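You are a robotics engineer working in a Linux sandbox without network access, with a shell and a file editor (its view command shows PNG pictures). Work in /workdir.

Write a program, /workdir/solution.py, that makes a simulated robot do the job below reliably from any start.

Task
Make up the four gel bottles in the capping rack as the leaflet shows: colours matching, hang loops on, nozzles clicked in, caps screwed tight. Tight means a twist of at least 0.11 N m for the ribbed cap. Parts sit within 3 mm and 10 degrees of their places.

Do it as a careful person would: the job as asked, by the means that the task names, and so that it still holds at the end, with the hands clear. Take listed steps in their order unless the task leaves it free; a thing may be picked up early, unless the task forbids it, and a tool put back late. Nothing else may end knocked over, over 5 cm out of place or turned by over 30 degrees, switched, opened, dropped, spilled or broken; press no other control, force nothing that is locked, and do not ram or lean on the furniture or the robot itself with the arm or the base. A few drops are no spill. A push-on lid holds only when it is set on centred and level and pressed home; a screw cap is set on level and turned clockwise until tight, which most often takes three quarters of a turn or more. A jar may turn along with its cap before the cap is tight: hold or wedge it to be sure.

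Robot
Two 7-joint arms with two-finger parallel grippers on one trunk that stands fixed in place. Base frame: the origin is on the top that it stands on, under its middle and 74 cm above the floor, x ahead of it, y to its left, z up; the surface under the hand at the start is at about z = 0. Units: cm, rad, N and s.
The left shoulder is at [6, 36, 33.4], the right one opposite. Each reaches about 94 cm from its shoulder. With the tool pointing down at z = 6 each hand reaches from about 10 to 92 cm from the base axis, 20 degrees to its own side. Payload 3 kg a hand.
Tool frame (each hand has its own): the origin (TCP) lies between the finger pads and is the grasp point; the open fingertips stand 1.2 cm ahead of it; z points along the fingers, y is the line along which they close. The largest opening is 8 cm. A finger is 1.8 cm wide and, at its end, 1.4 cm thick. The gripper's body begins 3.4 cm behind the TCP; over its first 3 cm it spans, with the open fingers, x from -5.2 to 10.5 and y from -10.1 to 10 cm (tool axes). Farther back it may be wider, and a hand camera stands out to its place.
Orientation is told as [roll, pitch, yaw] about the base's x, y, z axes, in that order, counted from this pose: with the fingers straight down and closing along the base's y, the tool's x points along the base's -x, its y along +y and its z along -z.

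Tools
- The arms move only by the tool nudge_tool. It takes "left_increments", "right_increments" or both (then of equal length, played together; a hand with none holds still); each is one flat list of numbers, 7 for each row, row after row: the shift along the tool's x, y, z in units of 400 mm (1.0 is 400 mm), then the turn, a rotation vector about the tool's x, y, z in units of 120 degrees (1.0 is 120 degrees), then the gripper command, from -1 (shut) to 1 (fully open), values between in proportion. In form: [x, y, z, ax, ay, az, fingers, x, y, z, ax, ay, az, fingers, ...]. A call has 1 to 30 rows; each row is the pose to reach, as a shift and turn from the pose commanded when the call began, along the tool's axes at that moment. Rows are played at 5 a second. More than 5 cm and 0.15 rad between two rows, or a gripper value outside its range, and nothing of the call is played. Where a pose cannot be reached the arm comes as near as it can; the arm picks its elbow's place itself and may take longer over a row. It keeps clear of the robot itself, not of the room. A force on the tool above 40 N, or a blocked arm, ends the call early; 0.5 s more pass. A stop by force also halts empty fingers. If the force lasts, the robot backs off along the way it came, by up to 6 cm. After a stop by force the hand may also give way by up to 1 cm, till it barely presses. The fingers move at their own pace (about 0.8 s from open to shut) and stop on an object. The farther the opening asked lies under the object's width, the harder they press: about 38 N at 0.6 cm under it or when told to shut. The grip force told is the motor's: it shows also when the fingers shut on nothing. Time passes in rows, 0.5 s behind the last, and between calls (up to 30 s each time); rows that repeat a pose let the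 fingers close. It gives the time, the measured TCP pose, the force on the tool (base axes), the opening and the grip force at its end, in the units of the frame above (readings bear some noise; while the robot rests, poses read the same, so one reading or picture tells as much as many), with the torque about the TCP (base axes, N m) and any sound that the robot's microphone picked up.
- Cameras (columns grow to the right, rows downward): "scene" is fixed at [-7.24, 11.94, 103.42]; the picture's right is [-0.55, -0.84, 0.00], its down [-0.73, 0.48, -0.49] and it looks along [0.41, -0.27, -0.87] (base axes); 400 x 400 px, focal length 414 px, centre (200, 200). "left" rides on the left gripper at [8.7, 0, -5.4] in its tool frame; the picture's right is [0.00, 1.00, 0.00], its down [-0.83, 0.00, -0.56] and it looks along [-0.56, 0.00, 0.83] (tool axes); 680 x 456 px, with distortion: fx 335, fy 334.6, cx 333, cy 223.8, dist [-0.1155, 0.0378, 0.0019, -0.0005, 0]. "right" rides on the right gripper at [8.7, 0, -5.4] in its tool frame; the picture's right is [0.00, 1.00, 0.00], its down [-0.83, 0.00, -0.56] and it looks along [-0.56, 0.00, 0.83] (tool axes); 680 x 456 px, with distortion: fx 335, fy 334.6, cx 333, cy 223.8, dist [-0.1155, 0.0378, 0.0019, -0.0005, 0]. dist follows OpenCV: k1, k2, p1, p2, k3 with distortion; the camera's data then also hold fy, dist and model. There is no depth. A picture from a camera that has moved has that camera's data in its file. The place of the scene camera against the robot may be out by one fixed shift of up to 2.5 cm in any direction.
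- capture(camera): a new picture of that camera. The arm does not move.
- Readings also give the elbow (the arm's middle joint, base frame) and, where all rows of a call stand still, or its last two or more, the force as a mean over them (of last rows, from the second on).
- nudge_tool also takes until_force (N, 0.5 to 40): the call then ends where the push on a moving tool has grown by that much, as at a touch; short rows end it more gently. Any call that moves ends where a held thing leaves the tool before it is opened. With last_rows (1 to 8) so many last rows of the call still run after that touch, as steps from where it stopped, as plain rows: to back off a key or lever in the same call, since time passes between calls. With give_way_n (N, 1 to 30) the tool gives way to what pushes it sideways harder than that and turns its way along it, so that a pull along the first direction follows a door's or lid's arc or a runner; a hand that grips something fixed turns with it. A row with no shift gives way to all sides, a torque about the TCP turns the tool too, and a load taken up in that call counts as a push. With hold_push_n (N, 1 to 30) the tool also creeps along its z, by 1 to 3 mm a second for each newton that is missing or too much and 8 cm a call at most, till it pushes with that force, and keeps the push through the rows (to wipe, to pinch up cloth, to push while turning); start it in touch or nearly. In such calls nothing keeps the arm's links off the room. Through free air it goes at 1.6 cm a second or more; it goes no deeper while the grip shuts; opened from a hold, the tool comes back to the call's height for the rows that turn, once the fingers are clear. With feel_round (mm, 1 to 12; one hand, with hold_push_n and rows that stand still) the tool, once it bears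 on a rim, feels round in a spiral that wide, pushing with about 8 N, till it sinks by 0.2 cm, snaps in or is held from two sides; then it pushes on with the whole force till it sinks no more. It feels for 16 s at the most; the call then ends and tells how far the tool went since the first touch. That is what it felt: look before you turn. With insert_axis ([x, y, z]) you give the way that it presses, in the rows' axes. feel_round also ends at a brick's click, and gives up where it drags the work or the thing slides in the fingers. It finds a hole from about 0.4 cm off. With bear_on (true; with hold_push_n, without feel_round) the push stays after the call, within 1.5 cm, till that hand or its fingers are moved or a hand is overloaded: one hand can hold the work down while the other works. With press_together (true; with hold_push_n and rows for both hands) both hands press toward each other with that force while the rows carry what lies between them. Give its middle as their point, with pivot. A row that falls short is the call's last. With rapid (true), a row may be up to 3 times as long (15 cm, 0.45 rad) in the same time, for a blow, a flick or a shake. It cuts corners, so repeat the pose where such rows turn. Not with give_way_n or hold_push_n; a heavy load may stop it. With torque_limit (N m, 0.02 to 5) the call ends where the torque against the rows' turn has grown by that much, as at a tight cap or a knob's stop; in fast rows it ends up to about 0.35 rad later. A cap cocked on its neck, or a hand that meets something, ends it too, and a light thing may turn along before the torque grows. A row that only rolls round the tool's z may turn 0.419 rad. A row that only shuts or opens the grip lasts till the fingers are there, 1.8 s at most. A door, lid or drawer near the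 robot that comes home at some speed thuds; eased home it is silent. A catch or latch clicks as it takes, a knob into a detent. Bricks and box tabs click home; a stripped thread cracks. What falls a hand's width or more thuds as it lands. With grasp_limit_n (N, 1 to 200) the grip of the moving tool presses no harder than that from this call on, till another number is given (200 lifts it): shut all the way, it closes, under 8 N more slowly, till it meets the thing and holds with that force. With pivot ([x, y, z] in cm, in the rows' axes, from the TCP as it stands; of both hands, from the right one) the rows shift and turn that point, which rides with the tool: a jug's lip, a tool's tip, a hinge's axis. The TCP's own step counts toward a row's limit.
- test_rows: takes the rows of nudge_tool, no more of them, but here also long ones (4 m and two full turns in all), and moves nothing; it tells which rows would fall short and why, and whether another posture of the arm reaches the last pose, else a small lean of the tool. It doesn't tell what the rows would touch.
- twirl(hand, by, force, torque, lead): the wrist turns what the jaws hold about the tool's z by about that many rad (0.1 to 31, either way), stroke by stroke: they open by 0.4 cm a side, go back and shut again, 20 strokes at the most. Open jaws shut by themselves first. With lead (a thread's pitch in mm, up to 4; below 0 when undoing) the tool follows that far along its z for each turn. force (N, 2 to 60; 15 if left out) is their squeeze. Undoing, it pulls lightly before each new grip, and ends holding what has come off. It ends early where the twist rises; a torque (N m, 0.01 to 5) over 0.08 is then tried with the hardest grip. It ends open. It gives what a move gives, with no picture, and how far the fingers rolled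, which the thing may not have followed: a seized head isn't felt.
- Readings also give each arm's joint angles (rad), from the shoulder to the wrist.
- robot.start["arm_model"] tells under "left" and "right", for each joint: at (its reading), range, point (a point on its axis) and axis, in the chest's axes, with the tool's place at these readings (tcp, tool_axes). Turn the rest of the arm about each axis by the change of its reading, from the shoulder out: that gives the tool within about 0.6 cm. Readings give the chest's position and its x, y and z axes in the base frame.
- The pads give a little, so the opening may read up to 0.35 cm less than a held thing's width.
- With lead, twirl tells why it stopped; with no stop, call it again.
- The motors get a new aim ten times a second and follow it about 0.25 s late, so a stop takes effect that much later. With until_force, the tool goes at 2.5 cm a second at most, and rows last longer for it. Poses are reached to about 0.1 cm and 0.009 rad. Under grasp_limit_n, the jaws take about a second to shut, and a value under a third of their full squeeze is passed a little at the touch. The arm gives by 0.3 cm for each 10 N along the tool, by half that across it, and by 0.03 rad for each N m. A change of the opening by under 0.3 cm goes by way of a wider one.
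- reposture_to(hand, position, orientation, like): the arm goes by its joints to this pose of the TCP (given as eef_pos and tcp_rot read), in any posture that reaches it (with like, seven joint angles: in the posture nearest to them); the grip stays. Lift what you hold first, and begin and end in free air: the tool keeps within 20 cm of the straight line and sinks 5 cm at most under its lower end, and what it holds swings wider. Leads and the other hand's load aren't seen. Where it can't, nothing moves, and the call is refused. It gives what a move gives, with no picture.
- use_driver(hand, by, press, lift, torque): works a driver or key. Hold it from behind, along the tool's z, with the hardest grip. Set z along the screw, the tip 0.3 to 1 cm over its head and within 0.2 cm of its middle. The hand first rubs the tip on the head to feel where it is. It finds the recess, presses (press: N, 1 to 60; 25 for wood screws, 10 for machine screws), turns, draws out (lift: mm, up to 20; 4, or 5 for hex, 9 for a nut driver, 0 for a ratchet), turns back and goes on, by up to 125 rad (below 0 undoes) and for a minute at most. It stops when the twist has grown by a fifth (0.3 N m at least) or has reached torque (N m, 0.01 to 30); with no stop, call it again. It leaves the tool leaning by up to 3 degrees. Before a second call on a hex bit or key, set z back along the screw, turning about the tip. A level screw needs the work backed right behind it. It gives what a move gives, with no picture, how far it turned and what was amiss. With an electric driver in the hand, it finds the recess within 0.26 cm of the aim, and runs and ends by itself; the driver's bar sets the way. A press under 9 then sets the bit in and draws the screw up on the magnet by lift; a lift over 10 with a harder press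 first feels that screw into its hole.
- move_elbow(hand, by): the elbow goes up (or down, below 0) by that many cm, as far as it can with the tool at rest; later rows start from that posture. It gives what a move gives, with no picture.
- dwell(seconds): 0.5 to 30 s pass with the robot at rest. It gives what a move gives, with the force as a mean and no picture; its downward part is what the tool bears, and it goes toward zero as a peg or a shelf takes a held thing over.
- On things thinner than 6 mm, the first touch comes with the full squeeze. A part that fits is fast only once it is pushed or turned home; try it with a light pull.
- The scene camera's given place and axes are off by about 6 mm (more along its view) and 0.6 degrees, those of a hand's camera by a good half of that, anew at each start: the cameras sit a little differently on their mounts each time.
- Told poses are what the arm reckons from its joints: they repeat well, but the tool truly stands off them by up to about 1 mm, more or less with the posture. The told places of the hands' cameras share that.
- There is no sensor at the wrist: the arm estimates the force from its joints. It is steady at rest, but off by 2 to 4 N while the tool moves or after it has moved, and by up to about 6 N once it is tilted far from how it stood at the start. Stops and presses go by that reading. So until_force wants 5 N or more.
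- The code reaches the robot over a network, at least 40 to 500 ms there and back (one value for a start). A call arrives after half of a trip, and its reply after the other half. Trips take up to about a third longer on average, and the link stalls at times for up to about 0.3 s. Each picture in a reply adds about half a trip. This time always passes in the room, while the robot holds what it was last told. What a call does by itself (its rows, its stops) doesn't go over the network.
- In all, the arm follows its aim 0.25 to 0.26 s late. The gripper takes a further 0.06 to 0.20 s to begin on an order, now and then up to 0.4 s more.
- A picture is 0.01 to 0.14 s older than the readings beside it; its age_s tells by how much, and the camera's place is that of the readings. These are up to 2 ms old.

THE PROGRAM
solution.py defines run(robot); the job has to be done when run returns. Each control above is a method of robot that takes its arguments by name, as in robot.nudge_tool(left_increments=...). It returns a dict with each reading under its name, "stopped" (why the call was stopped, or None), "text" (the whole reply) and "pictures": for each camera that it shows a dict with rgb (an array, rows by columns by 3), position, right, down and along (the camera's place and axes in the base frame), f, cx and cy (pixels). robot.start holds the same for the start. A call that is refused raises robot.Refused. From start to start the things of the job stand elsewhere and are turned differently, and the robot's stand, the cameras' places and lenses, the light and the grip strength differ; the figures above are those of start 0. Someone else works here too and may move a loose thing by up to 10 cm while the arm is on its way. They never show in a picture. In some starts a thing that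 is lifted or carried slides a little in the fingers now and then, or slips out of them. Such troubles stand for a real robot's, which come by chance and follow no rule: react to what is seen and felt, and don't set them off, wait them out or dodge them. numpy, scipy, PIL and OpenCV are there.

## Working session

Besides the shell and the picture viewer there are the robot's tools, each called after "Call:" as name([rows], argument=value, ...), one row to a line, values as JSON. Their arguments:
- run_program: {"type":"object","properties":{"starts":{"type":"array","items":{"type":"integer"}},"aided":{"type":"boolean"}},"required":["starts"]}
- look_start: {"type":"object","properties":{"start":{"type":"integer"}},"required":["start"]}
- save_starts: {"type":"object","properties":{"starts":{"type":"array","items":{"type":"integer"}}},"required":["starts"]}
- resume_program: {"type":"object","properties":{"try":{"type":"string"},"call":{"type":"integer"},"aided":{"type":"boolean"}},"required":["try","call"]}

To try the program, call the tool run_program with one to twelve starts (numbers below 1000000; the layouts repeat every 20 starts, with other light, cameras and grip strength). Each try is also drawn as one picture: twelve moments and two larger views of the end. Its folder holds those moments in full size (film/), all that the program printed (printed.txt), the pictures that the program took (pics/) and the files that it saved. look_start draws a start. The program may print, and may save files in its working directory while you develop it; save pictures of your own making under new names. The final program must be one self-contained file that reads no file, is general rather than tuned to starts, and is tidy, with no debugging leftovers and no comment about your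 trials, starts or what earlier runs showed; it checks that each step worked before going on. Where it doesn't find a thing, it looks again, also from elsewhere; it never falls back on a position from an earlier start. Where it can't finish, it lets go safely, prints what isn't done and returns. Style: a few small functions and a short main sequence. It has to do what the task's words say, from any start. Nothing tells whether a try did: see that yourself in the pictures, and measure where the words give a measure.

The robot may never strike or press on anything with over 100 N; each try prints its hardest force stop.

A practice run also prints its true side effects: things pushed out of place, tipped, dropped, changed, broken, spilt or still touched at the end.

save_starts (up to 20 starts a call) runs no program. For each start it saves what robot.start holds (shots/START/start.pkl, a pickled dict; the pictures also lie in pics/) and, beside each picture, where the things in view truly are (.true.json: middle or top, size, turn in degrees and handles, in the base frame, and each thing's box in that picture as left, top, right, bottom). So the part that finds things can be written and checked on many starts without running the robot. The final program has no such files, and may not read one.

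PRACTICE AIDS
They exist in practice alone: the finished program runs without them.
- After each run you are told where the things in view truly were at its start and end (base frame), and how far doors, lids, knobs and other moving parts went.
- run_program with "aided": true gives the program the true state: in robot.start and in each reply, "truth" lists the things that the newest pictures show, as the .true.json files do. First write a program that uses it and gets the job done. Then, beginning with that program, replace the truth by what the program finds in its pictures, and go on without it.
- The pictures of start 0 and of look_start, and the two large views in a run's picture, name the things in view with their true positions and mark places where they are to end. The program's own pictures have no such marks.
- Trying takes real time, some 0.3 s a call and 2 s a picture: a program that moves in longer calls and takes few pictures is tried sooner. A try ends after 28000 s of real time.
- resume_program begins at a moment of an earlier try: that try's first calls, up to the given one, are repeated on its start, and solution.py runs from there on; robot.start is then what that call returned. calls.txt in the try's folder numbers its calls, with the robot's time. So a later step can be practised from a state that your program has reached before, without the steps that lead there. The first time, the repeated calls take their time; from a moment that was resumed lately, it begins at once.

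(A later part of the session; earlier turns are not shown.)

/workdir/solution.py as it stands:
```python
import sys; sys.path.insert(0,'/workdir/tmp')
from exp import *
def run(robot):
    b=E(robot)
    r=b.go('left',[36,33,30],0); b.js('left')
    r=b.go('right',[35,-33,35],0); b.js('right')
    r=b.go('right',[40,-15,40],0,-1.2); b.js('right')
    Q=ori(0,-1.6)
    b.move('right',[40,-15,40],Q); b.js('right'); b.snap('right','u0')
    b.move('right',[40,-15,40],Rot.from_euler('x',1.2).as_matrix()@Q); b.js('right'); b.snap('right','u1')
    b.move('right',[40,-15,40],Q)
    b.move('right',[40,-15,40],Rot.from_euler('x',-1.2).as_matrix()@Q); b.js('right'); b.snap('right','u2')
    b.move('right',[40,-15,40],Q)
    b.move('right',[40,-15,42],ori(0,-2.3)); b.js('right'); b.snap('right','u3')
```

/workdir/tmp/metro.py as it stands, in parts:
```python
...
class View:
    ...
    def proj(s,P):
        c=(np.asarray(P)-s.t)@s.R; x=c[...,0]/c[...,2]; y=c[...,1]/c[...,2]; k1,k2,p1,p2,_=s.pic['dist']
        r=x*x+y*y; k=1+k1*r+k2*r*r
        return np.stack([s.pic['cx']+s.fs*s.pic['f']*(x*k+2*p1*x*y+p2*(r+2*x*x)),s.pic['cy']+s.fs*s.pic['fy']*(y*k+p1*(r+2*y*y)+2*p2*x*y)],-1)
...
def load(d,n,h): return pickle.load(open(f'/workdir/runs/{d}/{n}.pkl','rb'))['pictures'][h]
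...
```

```bash
cd /workdir; cat > tmp/data.py <<'E'
import pickle,glob,numpy as np,json
def data(s):
    return pickle.load(open(f"/workdir/runs/{'014' if s<10 else '015'}_start{s}/data.pkl",'rb'))
def truth(D):
    T={}
    for k in D:
        if k.endswith('_truth'):
            for t in D[k]: T[(t['name'],round(t['centre'][0]),round(t['centre'][1]))]=t
    return list(T.values())
def rackpos(T):
    lo=[t['centre'] for t in T if t['name']=='hang loop']
    return np.array([max(p[0] for p in lo)-37.2+30.4, min(p[1] for p in lo)+34.1-6.6])
E
python3 -c "
import sys; sys.path.insert(0,'tmp')
from data import *
import cv2
I=[]
for s in range(20):
    D=data(s); print(s,len(truth(D)),end='; ')
    I.append(cv2.resize(D['right_s1' if s%2 else 'left_s1']['rgb'][60:400,:,::-1],None,fx=.7,fy=.7,interpolation=cv2.INTER_AREA))
cv2.imwrite('tmp/a.png',np.vstack([np.hstack(I[i:i+4]) for i in range(0,20,4)]))
"
```

```text
0 16; 1 16; 2 19; 3 16; 4 17; 5 16; 6 16; 7 17; 8 16; 9 16; 10 16; 11 18; 12 17; 13 16; 14 17; 15 16; 16 19; 17 16; 18 16; 19 16; 
```

View /workdir/tmp/a.png

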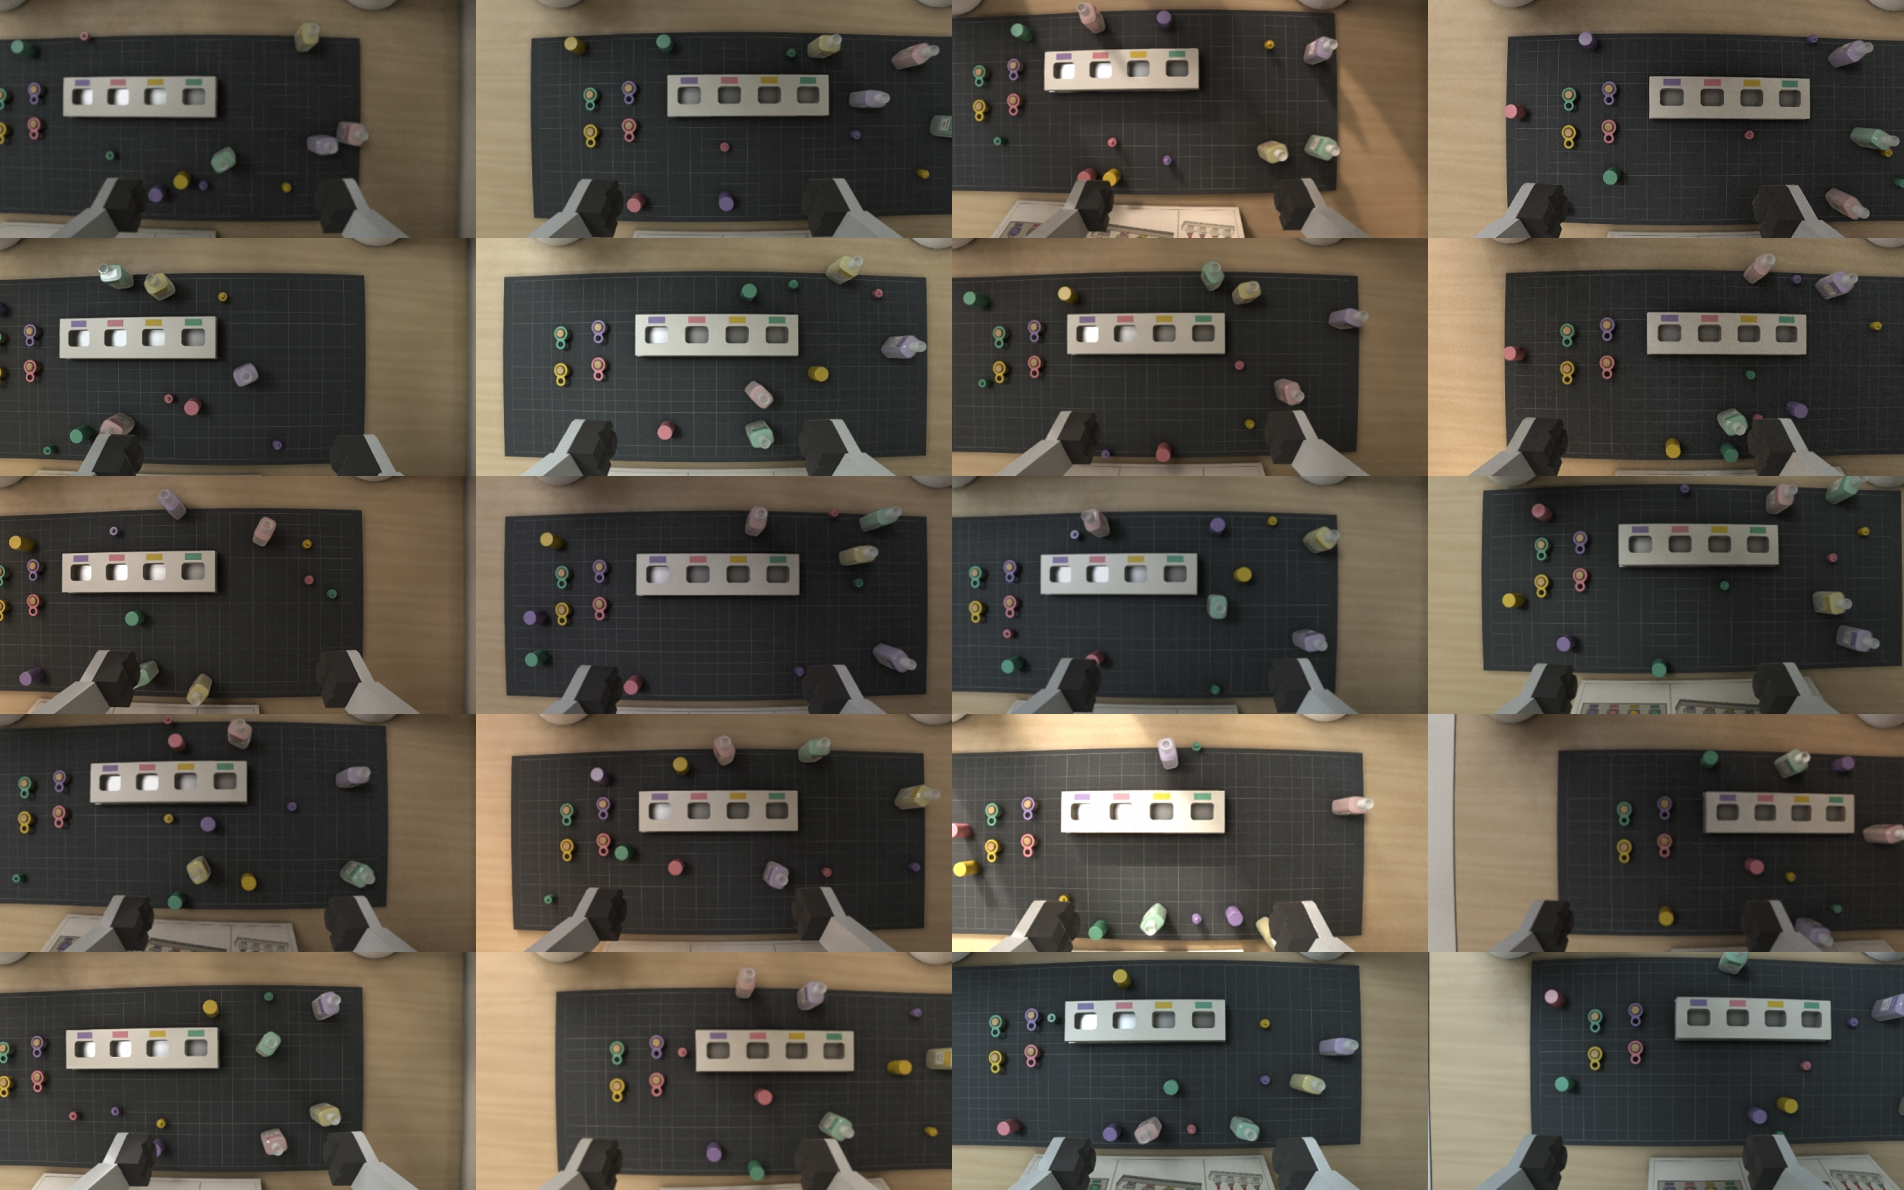

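```bash
cd /workdir; cat > tmp/chroma.py <<'E'
import sys; sys.path.insert(0,'/workdir/tmp')
from exp import *
from data import *
KN={'hang loop':'loop','dropper nozzle':'nozzle','ribbed cap':'cap'}
def kind(t): return 'bottle' if 'bottle' in t['name'] and 'leaf' not in t['name'] else KN.get(t['name'])
can=np.full((900,1800,3),255,np.uint8)
def dot(c,col,o,r=2): cv2.circle(can,(int(450+o+c[0]*380),int(330-c[1]*330)),r,col,-1)
for o in (0,900):
    cv2.line(can,(450+o,0),(450+o,900),(0,0,0)); cv2.line(can,(o,330),(900+o,330),(0,0,0))
for s in range(20):
    D=data(s); T=truth(D); rk=rackpos(T)
    for n in ('right_s0','right_s1','left_s0','left_s1','right_c0','left_c0','right_c2','left_c2'):
        v=View(D[n]); L=np.log(cv2.GaussianBlur(v.img,(0,0),1.2)+4)
        def at(P):
            uv=v.proj(P); c=(P-v.t)@v.R; ok=(uv[:,0]>5)&(uv[:,0]<675)&(uv[:,1]>5)&(uv[:,1]<295)&(c[:,2]>0)&(np.hypot(c[:,0],c[:,1])<1.4*c[:,2])
            uv=uv[ok].astype(int); return L[uv[:,1],uv[:,0]]
        g=np.random.rand(3000,2)*[32,78]-[16,39]+rk+[5.5,0]; mat=np.median(at(np.c_[g,np.full(3000,.6)]),0)
        ch=lambda l:np.stack([l[...,0]-l[...,1],l[...,2]-l[...,1]],-1)
        w=at(np.array([[rk[0]+2.4,rk[1]+y,3.2] for y in np.arange(-12,12)])); white=np.median(w,0) if len(w) else None
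        g=np.random.rand(300,2)*[3,30]-[3,15]+rk+[-12.5,0]; w=at(np.c_[g,np.zeros(300)])
        if n.endswith('s1'): print(s,n,'mat',np.exp(mat).round(),ch(mat).round(2),'white',np.exp(white).round(),ch(white-mat).round(2))
        for ref,o in ((mat,0),(white,900)):
            if ref is None: continue
            if len(w): dot(ch(np.median(w,0)-ref),(0,80,160),o)
            dot(ch(mat-ref),(0,0,0),o)
            for t in T:
                k=kind(t)
                if k in (None,'loop'): continue
                r={'bottle':1.,'cap':.8,'nozzle':.4}[k]; P=np.array(t['centre'])+np.random.uniform(-r,r,(60,3))
                l=at(P)
                if len(l)>50: dot(ch(np.median(l,0)-ref),{'bottle':(255,0,0),'cap':(0,0,255),'nozzle':(0,200,0)}[k],o)
cv2.imwrite('tmp/a.png',can)
E
python3 tmp/chroma.py
```

```text
0 right_s1 mat [39. 42. 41.] [-0.08 -0.02] white [133. 134. 123.] [ 0.06 -0.06]
0 left_s1 mat [43. 45. 44.] [-0.04 -0.01] white [166. 164. 155.] [ 0.05 -0.05]
1 right_s1 mat [43. 45. 44.] [-0.04 -0.02] white [139. 137. 126.] [ 0.06 -0.07]
1 left_s1 mat [43. 43. 43.] [-0.01 -0.02] white [161. 155. 145.] [ 0.05 -0.05]
2 right_s1 mat [51. 48. 46.] [ 0.06 -0.05] white [184. 167. 152.] [ 0.04 -0.05]
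2 left_s1 mat [56. 54. 50.] [ 0.04 -0.06] white [230. 211. 191.] [ 0.04 -0.04]
3 right_s1 mat [47. 47. 46.] [-0.   -0.01] white [141. 133. 121.] [ 0.06 -0.08]
3 left_s1 mat [51. 51. 49.] [ 0.   -0.03] white [171. 163. 150.] [ 0.04 -0.05]
4 right_s1 mat [47. 47. 44.] [ 0.01 -0.06] white [166. 158. 143.] [ 0.04 -0.04]
4 left_s1 mat [49. 51. 50.] [-0.04 -0.02] white [191. 190. 179.] [ 0.04 -0.04]
5 right_s1 mat [57. 60. 59.] [-0.06 -0.02] white [189. 190. 178.] [ 0.05 -0.04]
5 left_s1 mat [58. 59. 56.] [-0.02 -0.05] white [219. 213. 195.] [ 0.05 -0.04]
6 right_s1 mat [44. 42. 39.] [ 0.07 -0.07] white [139. 123. 108.] [ 0.05 -0.07]
6 left_s1 mat [50. 49. 46.] [ 0.03 -0.06] white [172. 161. 146.] [ 0.03 -0.04]
7 right_s1 mat [45. 45. 44.] [-0.01 -0.04] white [145. 138. 125.] [ 0.06 -0.06]
7 left_s1 mat [47. 46. 42.] [ 0.02 -0.09] white [163. 155. 138.] [ 0.04 -0.03]
8 right_s1 mat [52. 50. 47.] [ 0.04 -0.06] white [181. 170. 154.] [ 0.02 -0.03]
8 left_s1 mat [48. 47. 44.] [ 0.03 -0.06] white [192. 179. 164.] [ 0.04 -0.02]
9 right_s1 mat [41. 41. 42.] [-0.01  0.02] white [149. 143. 138.] [ 0.04 -0.06]
9 left_s1 mat [42. 42. 43.] [-0.01  0.02] white [165. 160. 155.] [ 0.05 -0.05]
10 right_s1 mat [57. 60. 59.] [-0.06 -0.02] white [169. 169. 157.] [ 0.06 -0.06]
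10 left_s1 mat [47. 50. 52.] [-0.07  0.02] white [171. 174. 171.] [ 0.05 -0.04]
11 right_s1 mat [41. 43. 42.] [-0.04 -0.02] white [128. 126. 114.] [ 0.06 -0.08]
11 left_s1 mat [46. 45. 42.] [ 0.02 -0.07] white [178. 168. 150.] [ 0.04 -0.04]
12 right_s1 mat [49. 48. 46.] [ 0.01 -0.04] white [150. 140. 124.] [ 0.06 -0.08]
12 left_s1 mat [45. 45. 44.] [ 0.01 -0.03] white [175. 166. 156.] [ 0.04 -0.03]
13 right_s1 mat [46. 44. 42.] [ 0.05 -0.05] white [162. 152. 140.] [ 0.01 -0.04]
13 left_s1 mat [46. 45. 44.] [ 0.01 -0.04] white [183. 176. 162.] [ 0.03 -0.04]
14 right_s1 mat [57. 58. 55.] [-0.01 -0.04] white [221. 214. 195.] [ 0.04 -0.05]
14 left_s1 mat [81. 78. 74.] [ 0.03 -0.06] white [258. 258. 258.] [-0.03  0.06]
15 right_s1 mat [39. 38. 36.] [ 0.03 -0.05] white [134. 124. 111.] [ 0.05 -0.06]
15 left_s1 mat [52. 51. 50.] [ 0.02 -0.02] white [174. 163. 148.] [ 0.05 -0.07]
16 right_s1 mat [53. 52. 51.] [ 0.01 -0.02] white [184. 176. 165.] [ 0.04 -0.04]
16 left_s1 mat [55. 55. 52.] [ 0.01 -0.05] white [209. 199. 182.] [ 0.04 -0.04]
17 right_s1 mat [57. 55. 51.] [ 0.03 -0.07] white [172. 159. 139.] [ 0.05 -0.06]
17 left_s1 mat [50. 50. 47.] [ 0.01 -0.06] white [174. 166. 149.] [ 0.04 -0.04]
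18 right_s1 mat [43. 44. 43.] [-0.04 -0.03] white [135. 131. 117.] [ 0.07 -0.08]
18 left_s1 mat [52. 57. 59.] [-0.1   0.03] white [183. 192. 187.] [ 0.06 -0.06]
19 right_s1 mat [46. 51. 53.] [-0.11  0.04] white [148. 153. 149.] [ 0.07 -0.07]
19 left_s1 mat [44. 50. 53.] [-0.12  0.06] white [153. 162. 161.] [ 0.06 -0.06]
```

View /workdir/tmp/a.png

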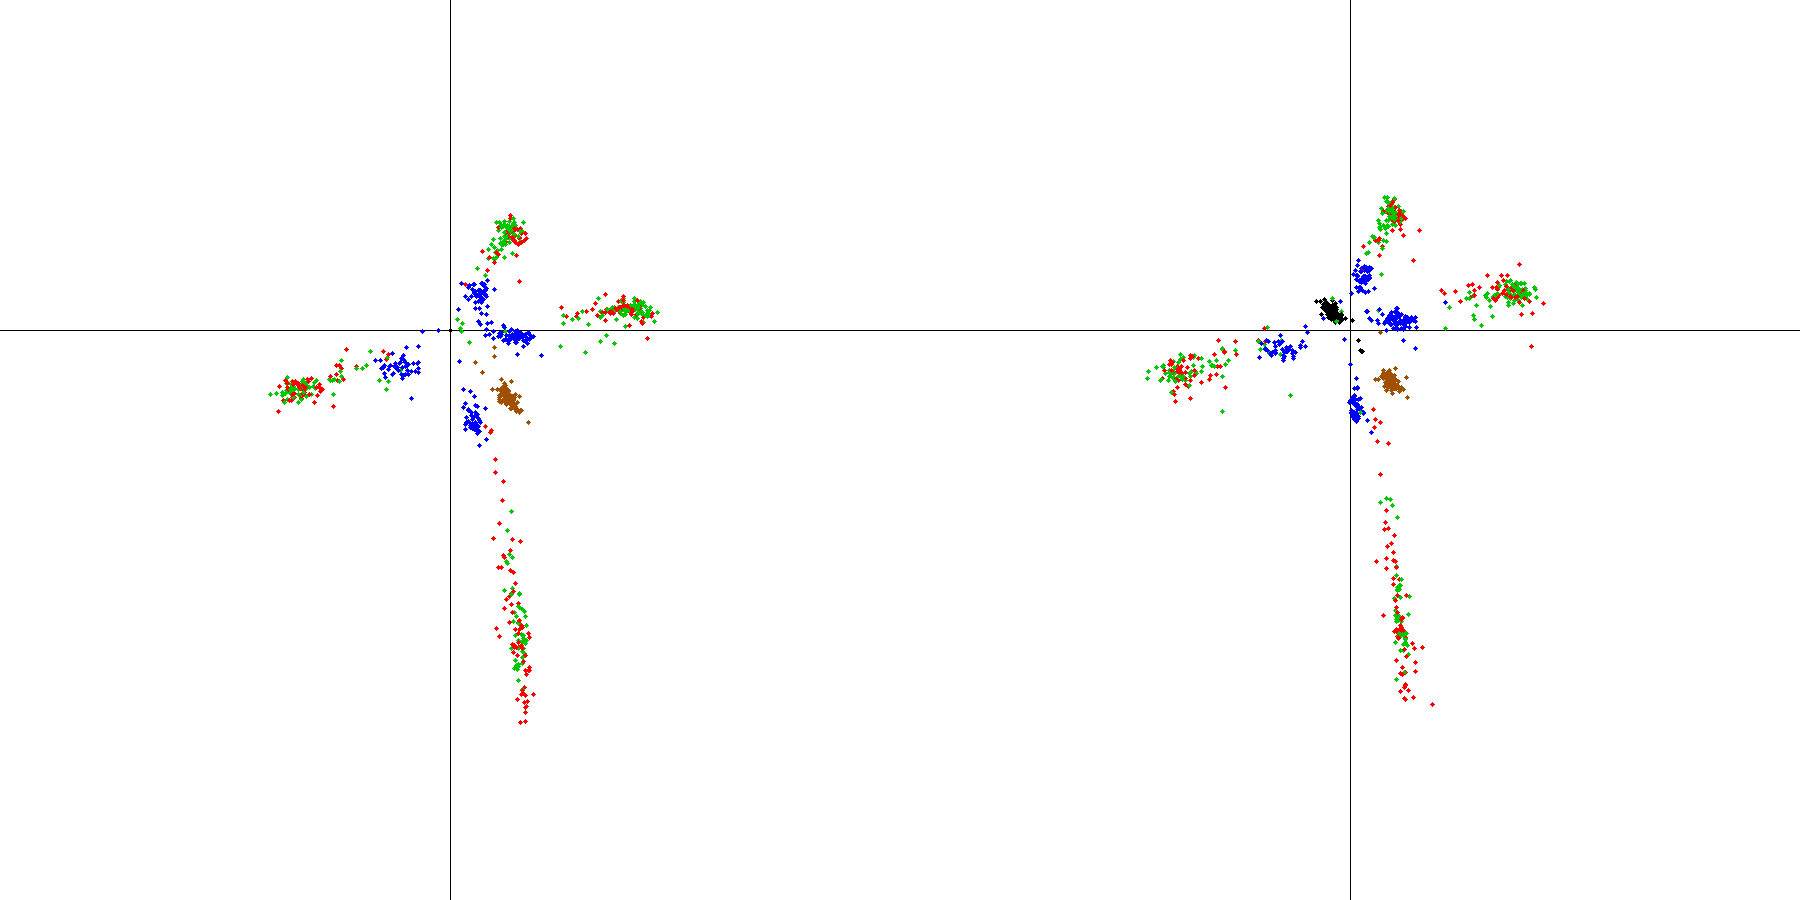

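```bash
cd /workdir; grep -h -o "stop [a-z].*" runs/00[89]_start0/printed.txt runs/01[0-3]_start0/printed.txt | sed 's/[0-9.]\+/N/g' | sort | uniq -c | sort -rn | head -20; grep -h "TEXT" runs/00[89]_start0/printed.txt runs/01[0-3]_start0/printed.txt | sed 's/[0-9.]\+/N/g' | sort | uniq -c | sort -rn | cut -c1-420 | head -14; cat runs/009_start0/solution.py
```

```text
      7 stop stopped in row N (right hand): the force on the tool changed by as much as was asked; the commanded pose now lies on the row's line, as far along as the tool got
      2 stop the twist at the wrist rose to the torque asked for
      1 stop stopped in row N (right hand): it sank and bears again, or is held from two sides; the commanded pose is now the measured one
      5     TEXT ["stopped in row N (right hand): the force on the tool changed by as much as was asked; the commanded pose now lies on the row's line, as far along as the tool got"]
      2     TEXT ['fingers rolled: N', 'strokes: N']
      2     TEXT ['fingers rolled: N', 'strokes: N', 'stopped: the twist at the wrist rose to the torque asked for']
      1     TEXT ['the right tool went since the first touch: [N, -N, -N]']
      1     TEXT ['the right tool went since the first touch: [-N, N, -N]']
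      1     TEXT ['the right tool went since the first touch: [-N, -N, -N]', 'stopped in row N (right hand): it sank and bears again, or is held from two sides; the commanded pose is now the measured one']
      1     TEXT ['heard: snap']
import sys; sys.path.insert(0,'/workdir/tmp')
from exp import *
def run(robot):
    b=E(robot); h='right'
    P=np.array([30.434,-6.621+3.3])
    b.move(h,[*P,16])
    yaw=np.radians(30)
    b.go(h,[46.1,19.4,14],yaw); b.move(h,[46.1,19.4,10]); v=b.see(h,'n0')
    x,q=fit([v],SH['nozzle'],lambda x:(np.eye(3),np.array([x[0],x[1],.6])),[46.1,19.4]); print(x,q)
    b.fine(h,[x[0],x[1],2.6],g=gap(2.6),n=1); b.see(h,'n1')
    b.move(h,g=-1,hold=1,grasp_limit_n=30); b.say(h,'grip')
    b.move(h,[x[0],x[1],15]); b.say(h,'lift'); b.see(h,'n2')
    b.go(h,[*P,15],0); b.see(h,'n3')
    b.fine(h,[*P,10.7],n=2); b.see(h,'n4'); b.say(h,'above')
    b.move(h,b.cmd[h][0]-[0,0,1.6],step=.15,until_force=6); b.say(h,'down'); b.see(h,'n5')
    for i in range(5):
        b.move(h,b.cmd[h][0]-[0,0,.15],step=.15,hold=2); b.say(h,'push'); print(b.cmd[h][0])
    b.see(h,'n6')
    b.move(h,b.cmd[h][0]+[0,0,.7],step=.15,hold=2); b.say(h,'relax')
    b.move(h,g=gap(2.6),hold=2); b.say(h,'open')
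    b.move(h,[*P,14]); b.see(h,'n7')
    yaw=np.radians(90+28)
    b.go(h,[44.8,1.2,15],yaw);b.move(h,[44.8,1.2,11]); v=b.see(h,'c0')
    x,q=fit([v],SH['cap'],lambda x:(np.eye(3),np.array([x[0],x[1],.6])),[44.8,1.2]); print(x,q)
    b.fine(h,[x[0],x[1],3.1],g=gap(3.3),n=1); b.see(h,'c1')
    b.move(h,g=-1,hold=1,grasp_limit_n=30); b.say(h,'grip')
    b.move(h,[x[0],x[1],16]); b.say(h,'lift'); b.see(h,'c2')
    b.go(h,[*P,16],np.pi); b.see(h,'c3')
    b.fine(h,[*P,12.3],n=2); b.see(h,'c4'); b.say(h,'above')
    b.move(h,b.cmd[h][0]-[0,0,3],step=.2,until_force=6); b.say(h,'down'); b.see(h,'c5')
```

```bash
cd /workdir; ls runs/008_start0 runs/009_start0 | tr '\n' ' '; python3 -c "
import cv2,numpy as np
fs=['008_start0/b1','008_start0/b2','008_start0/l1','008_start0/l2','009_start0/n1','009_start0/n2','009_start0/c1','009_start0/c2','009_start0/c4']
I=[cv2.convertScaleAbs(cv2.imread(f'runs/{f}.png'),alpha=1.4) for f in fs]
cv2.imwrite('tmp/a.png',np.vstack([np.hstack(I[i:i+3]) for i in (0,3,6)]))"
```

```text
runs/008_start0: b0.pkl b0.png b1.pkl b1.png b2.pkl b2.png b3.pkl b3.png b4.pkl b4.png b5.pkl b5.png b6.pkl b6.png calls.txt film film.png l0.pkl l0.png l1.pkl l1.png l2.pkl l2.png l3.pkl l3.png l4.pkl l4.png l5.pkl l5.png l6.pkl l6.png pics printed.txt solution.py  runs/009_start0: c0.pkl c0.png c1.pkl c1.png c2.pkl c2.png c3.pkl c3.png c4.pkl c4.png c5.pkl c5.png calls.txt film film.png n0.pkl n0.png n1.pkl n1.png n2.pkl n2.png n3.pkl n3.png n4.pkl n4.png n5.pkl n5.png n6.pkl n6.png n7.pkl n7.png pics printed.txt solution.py 
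```

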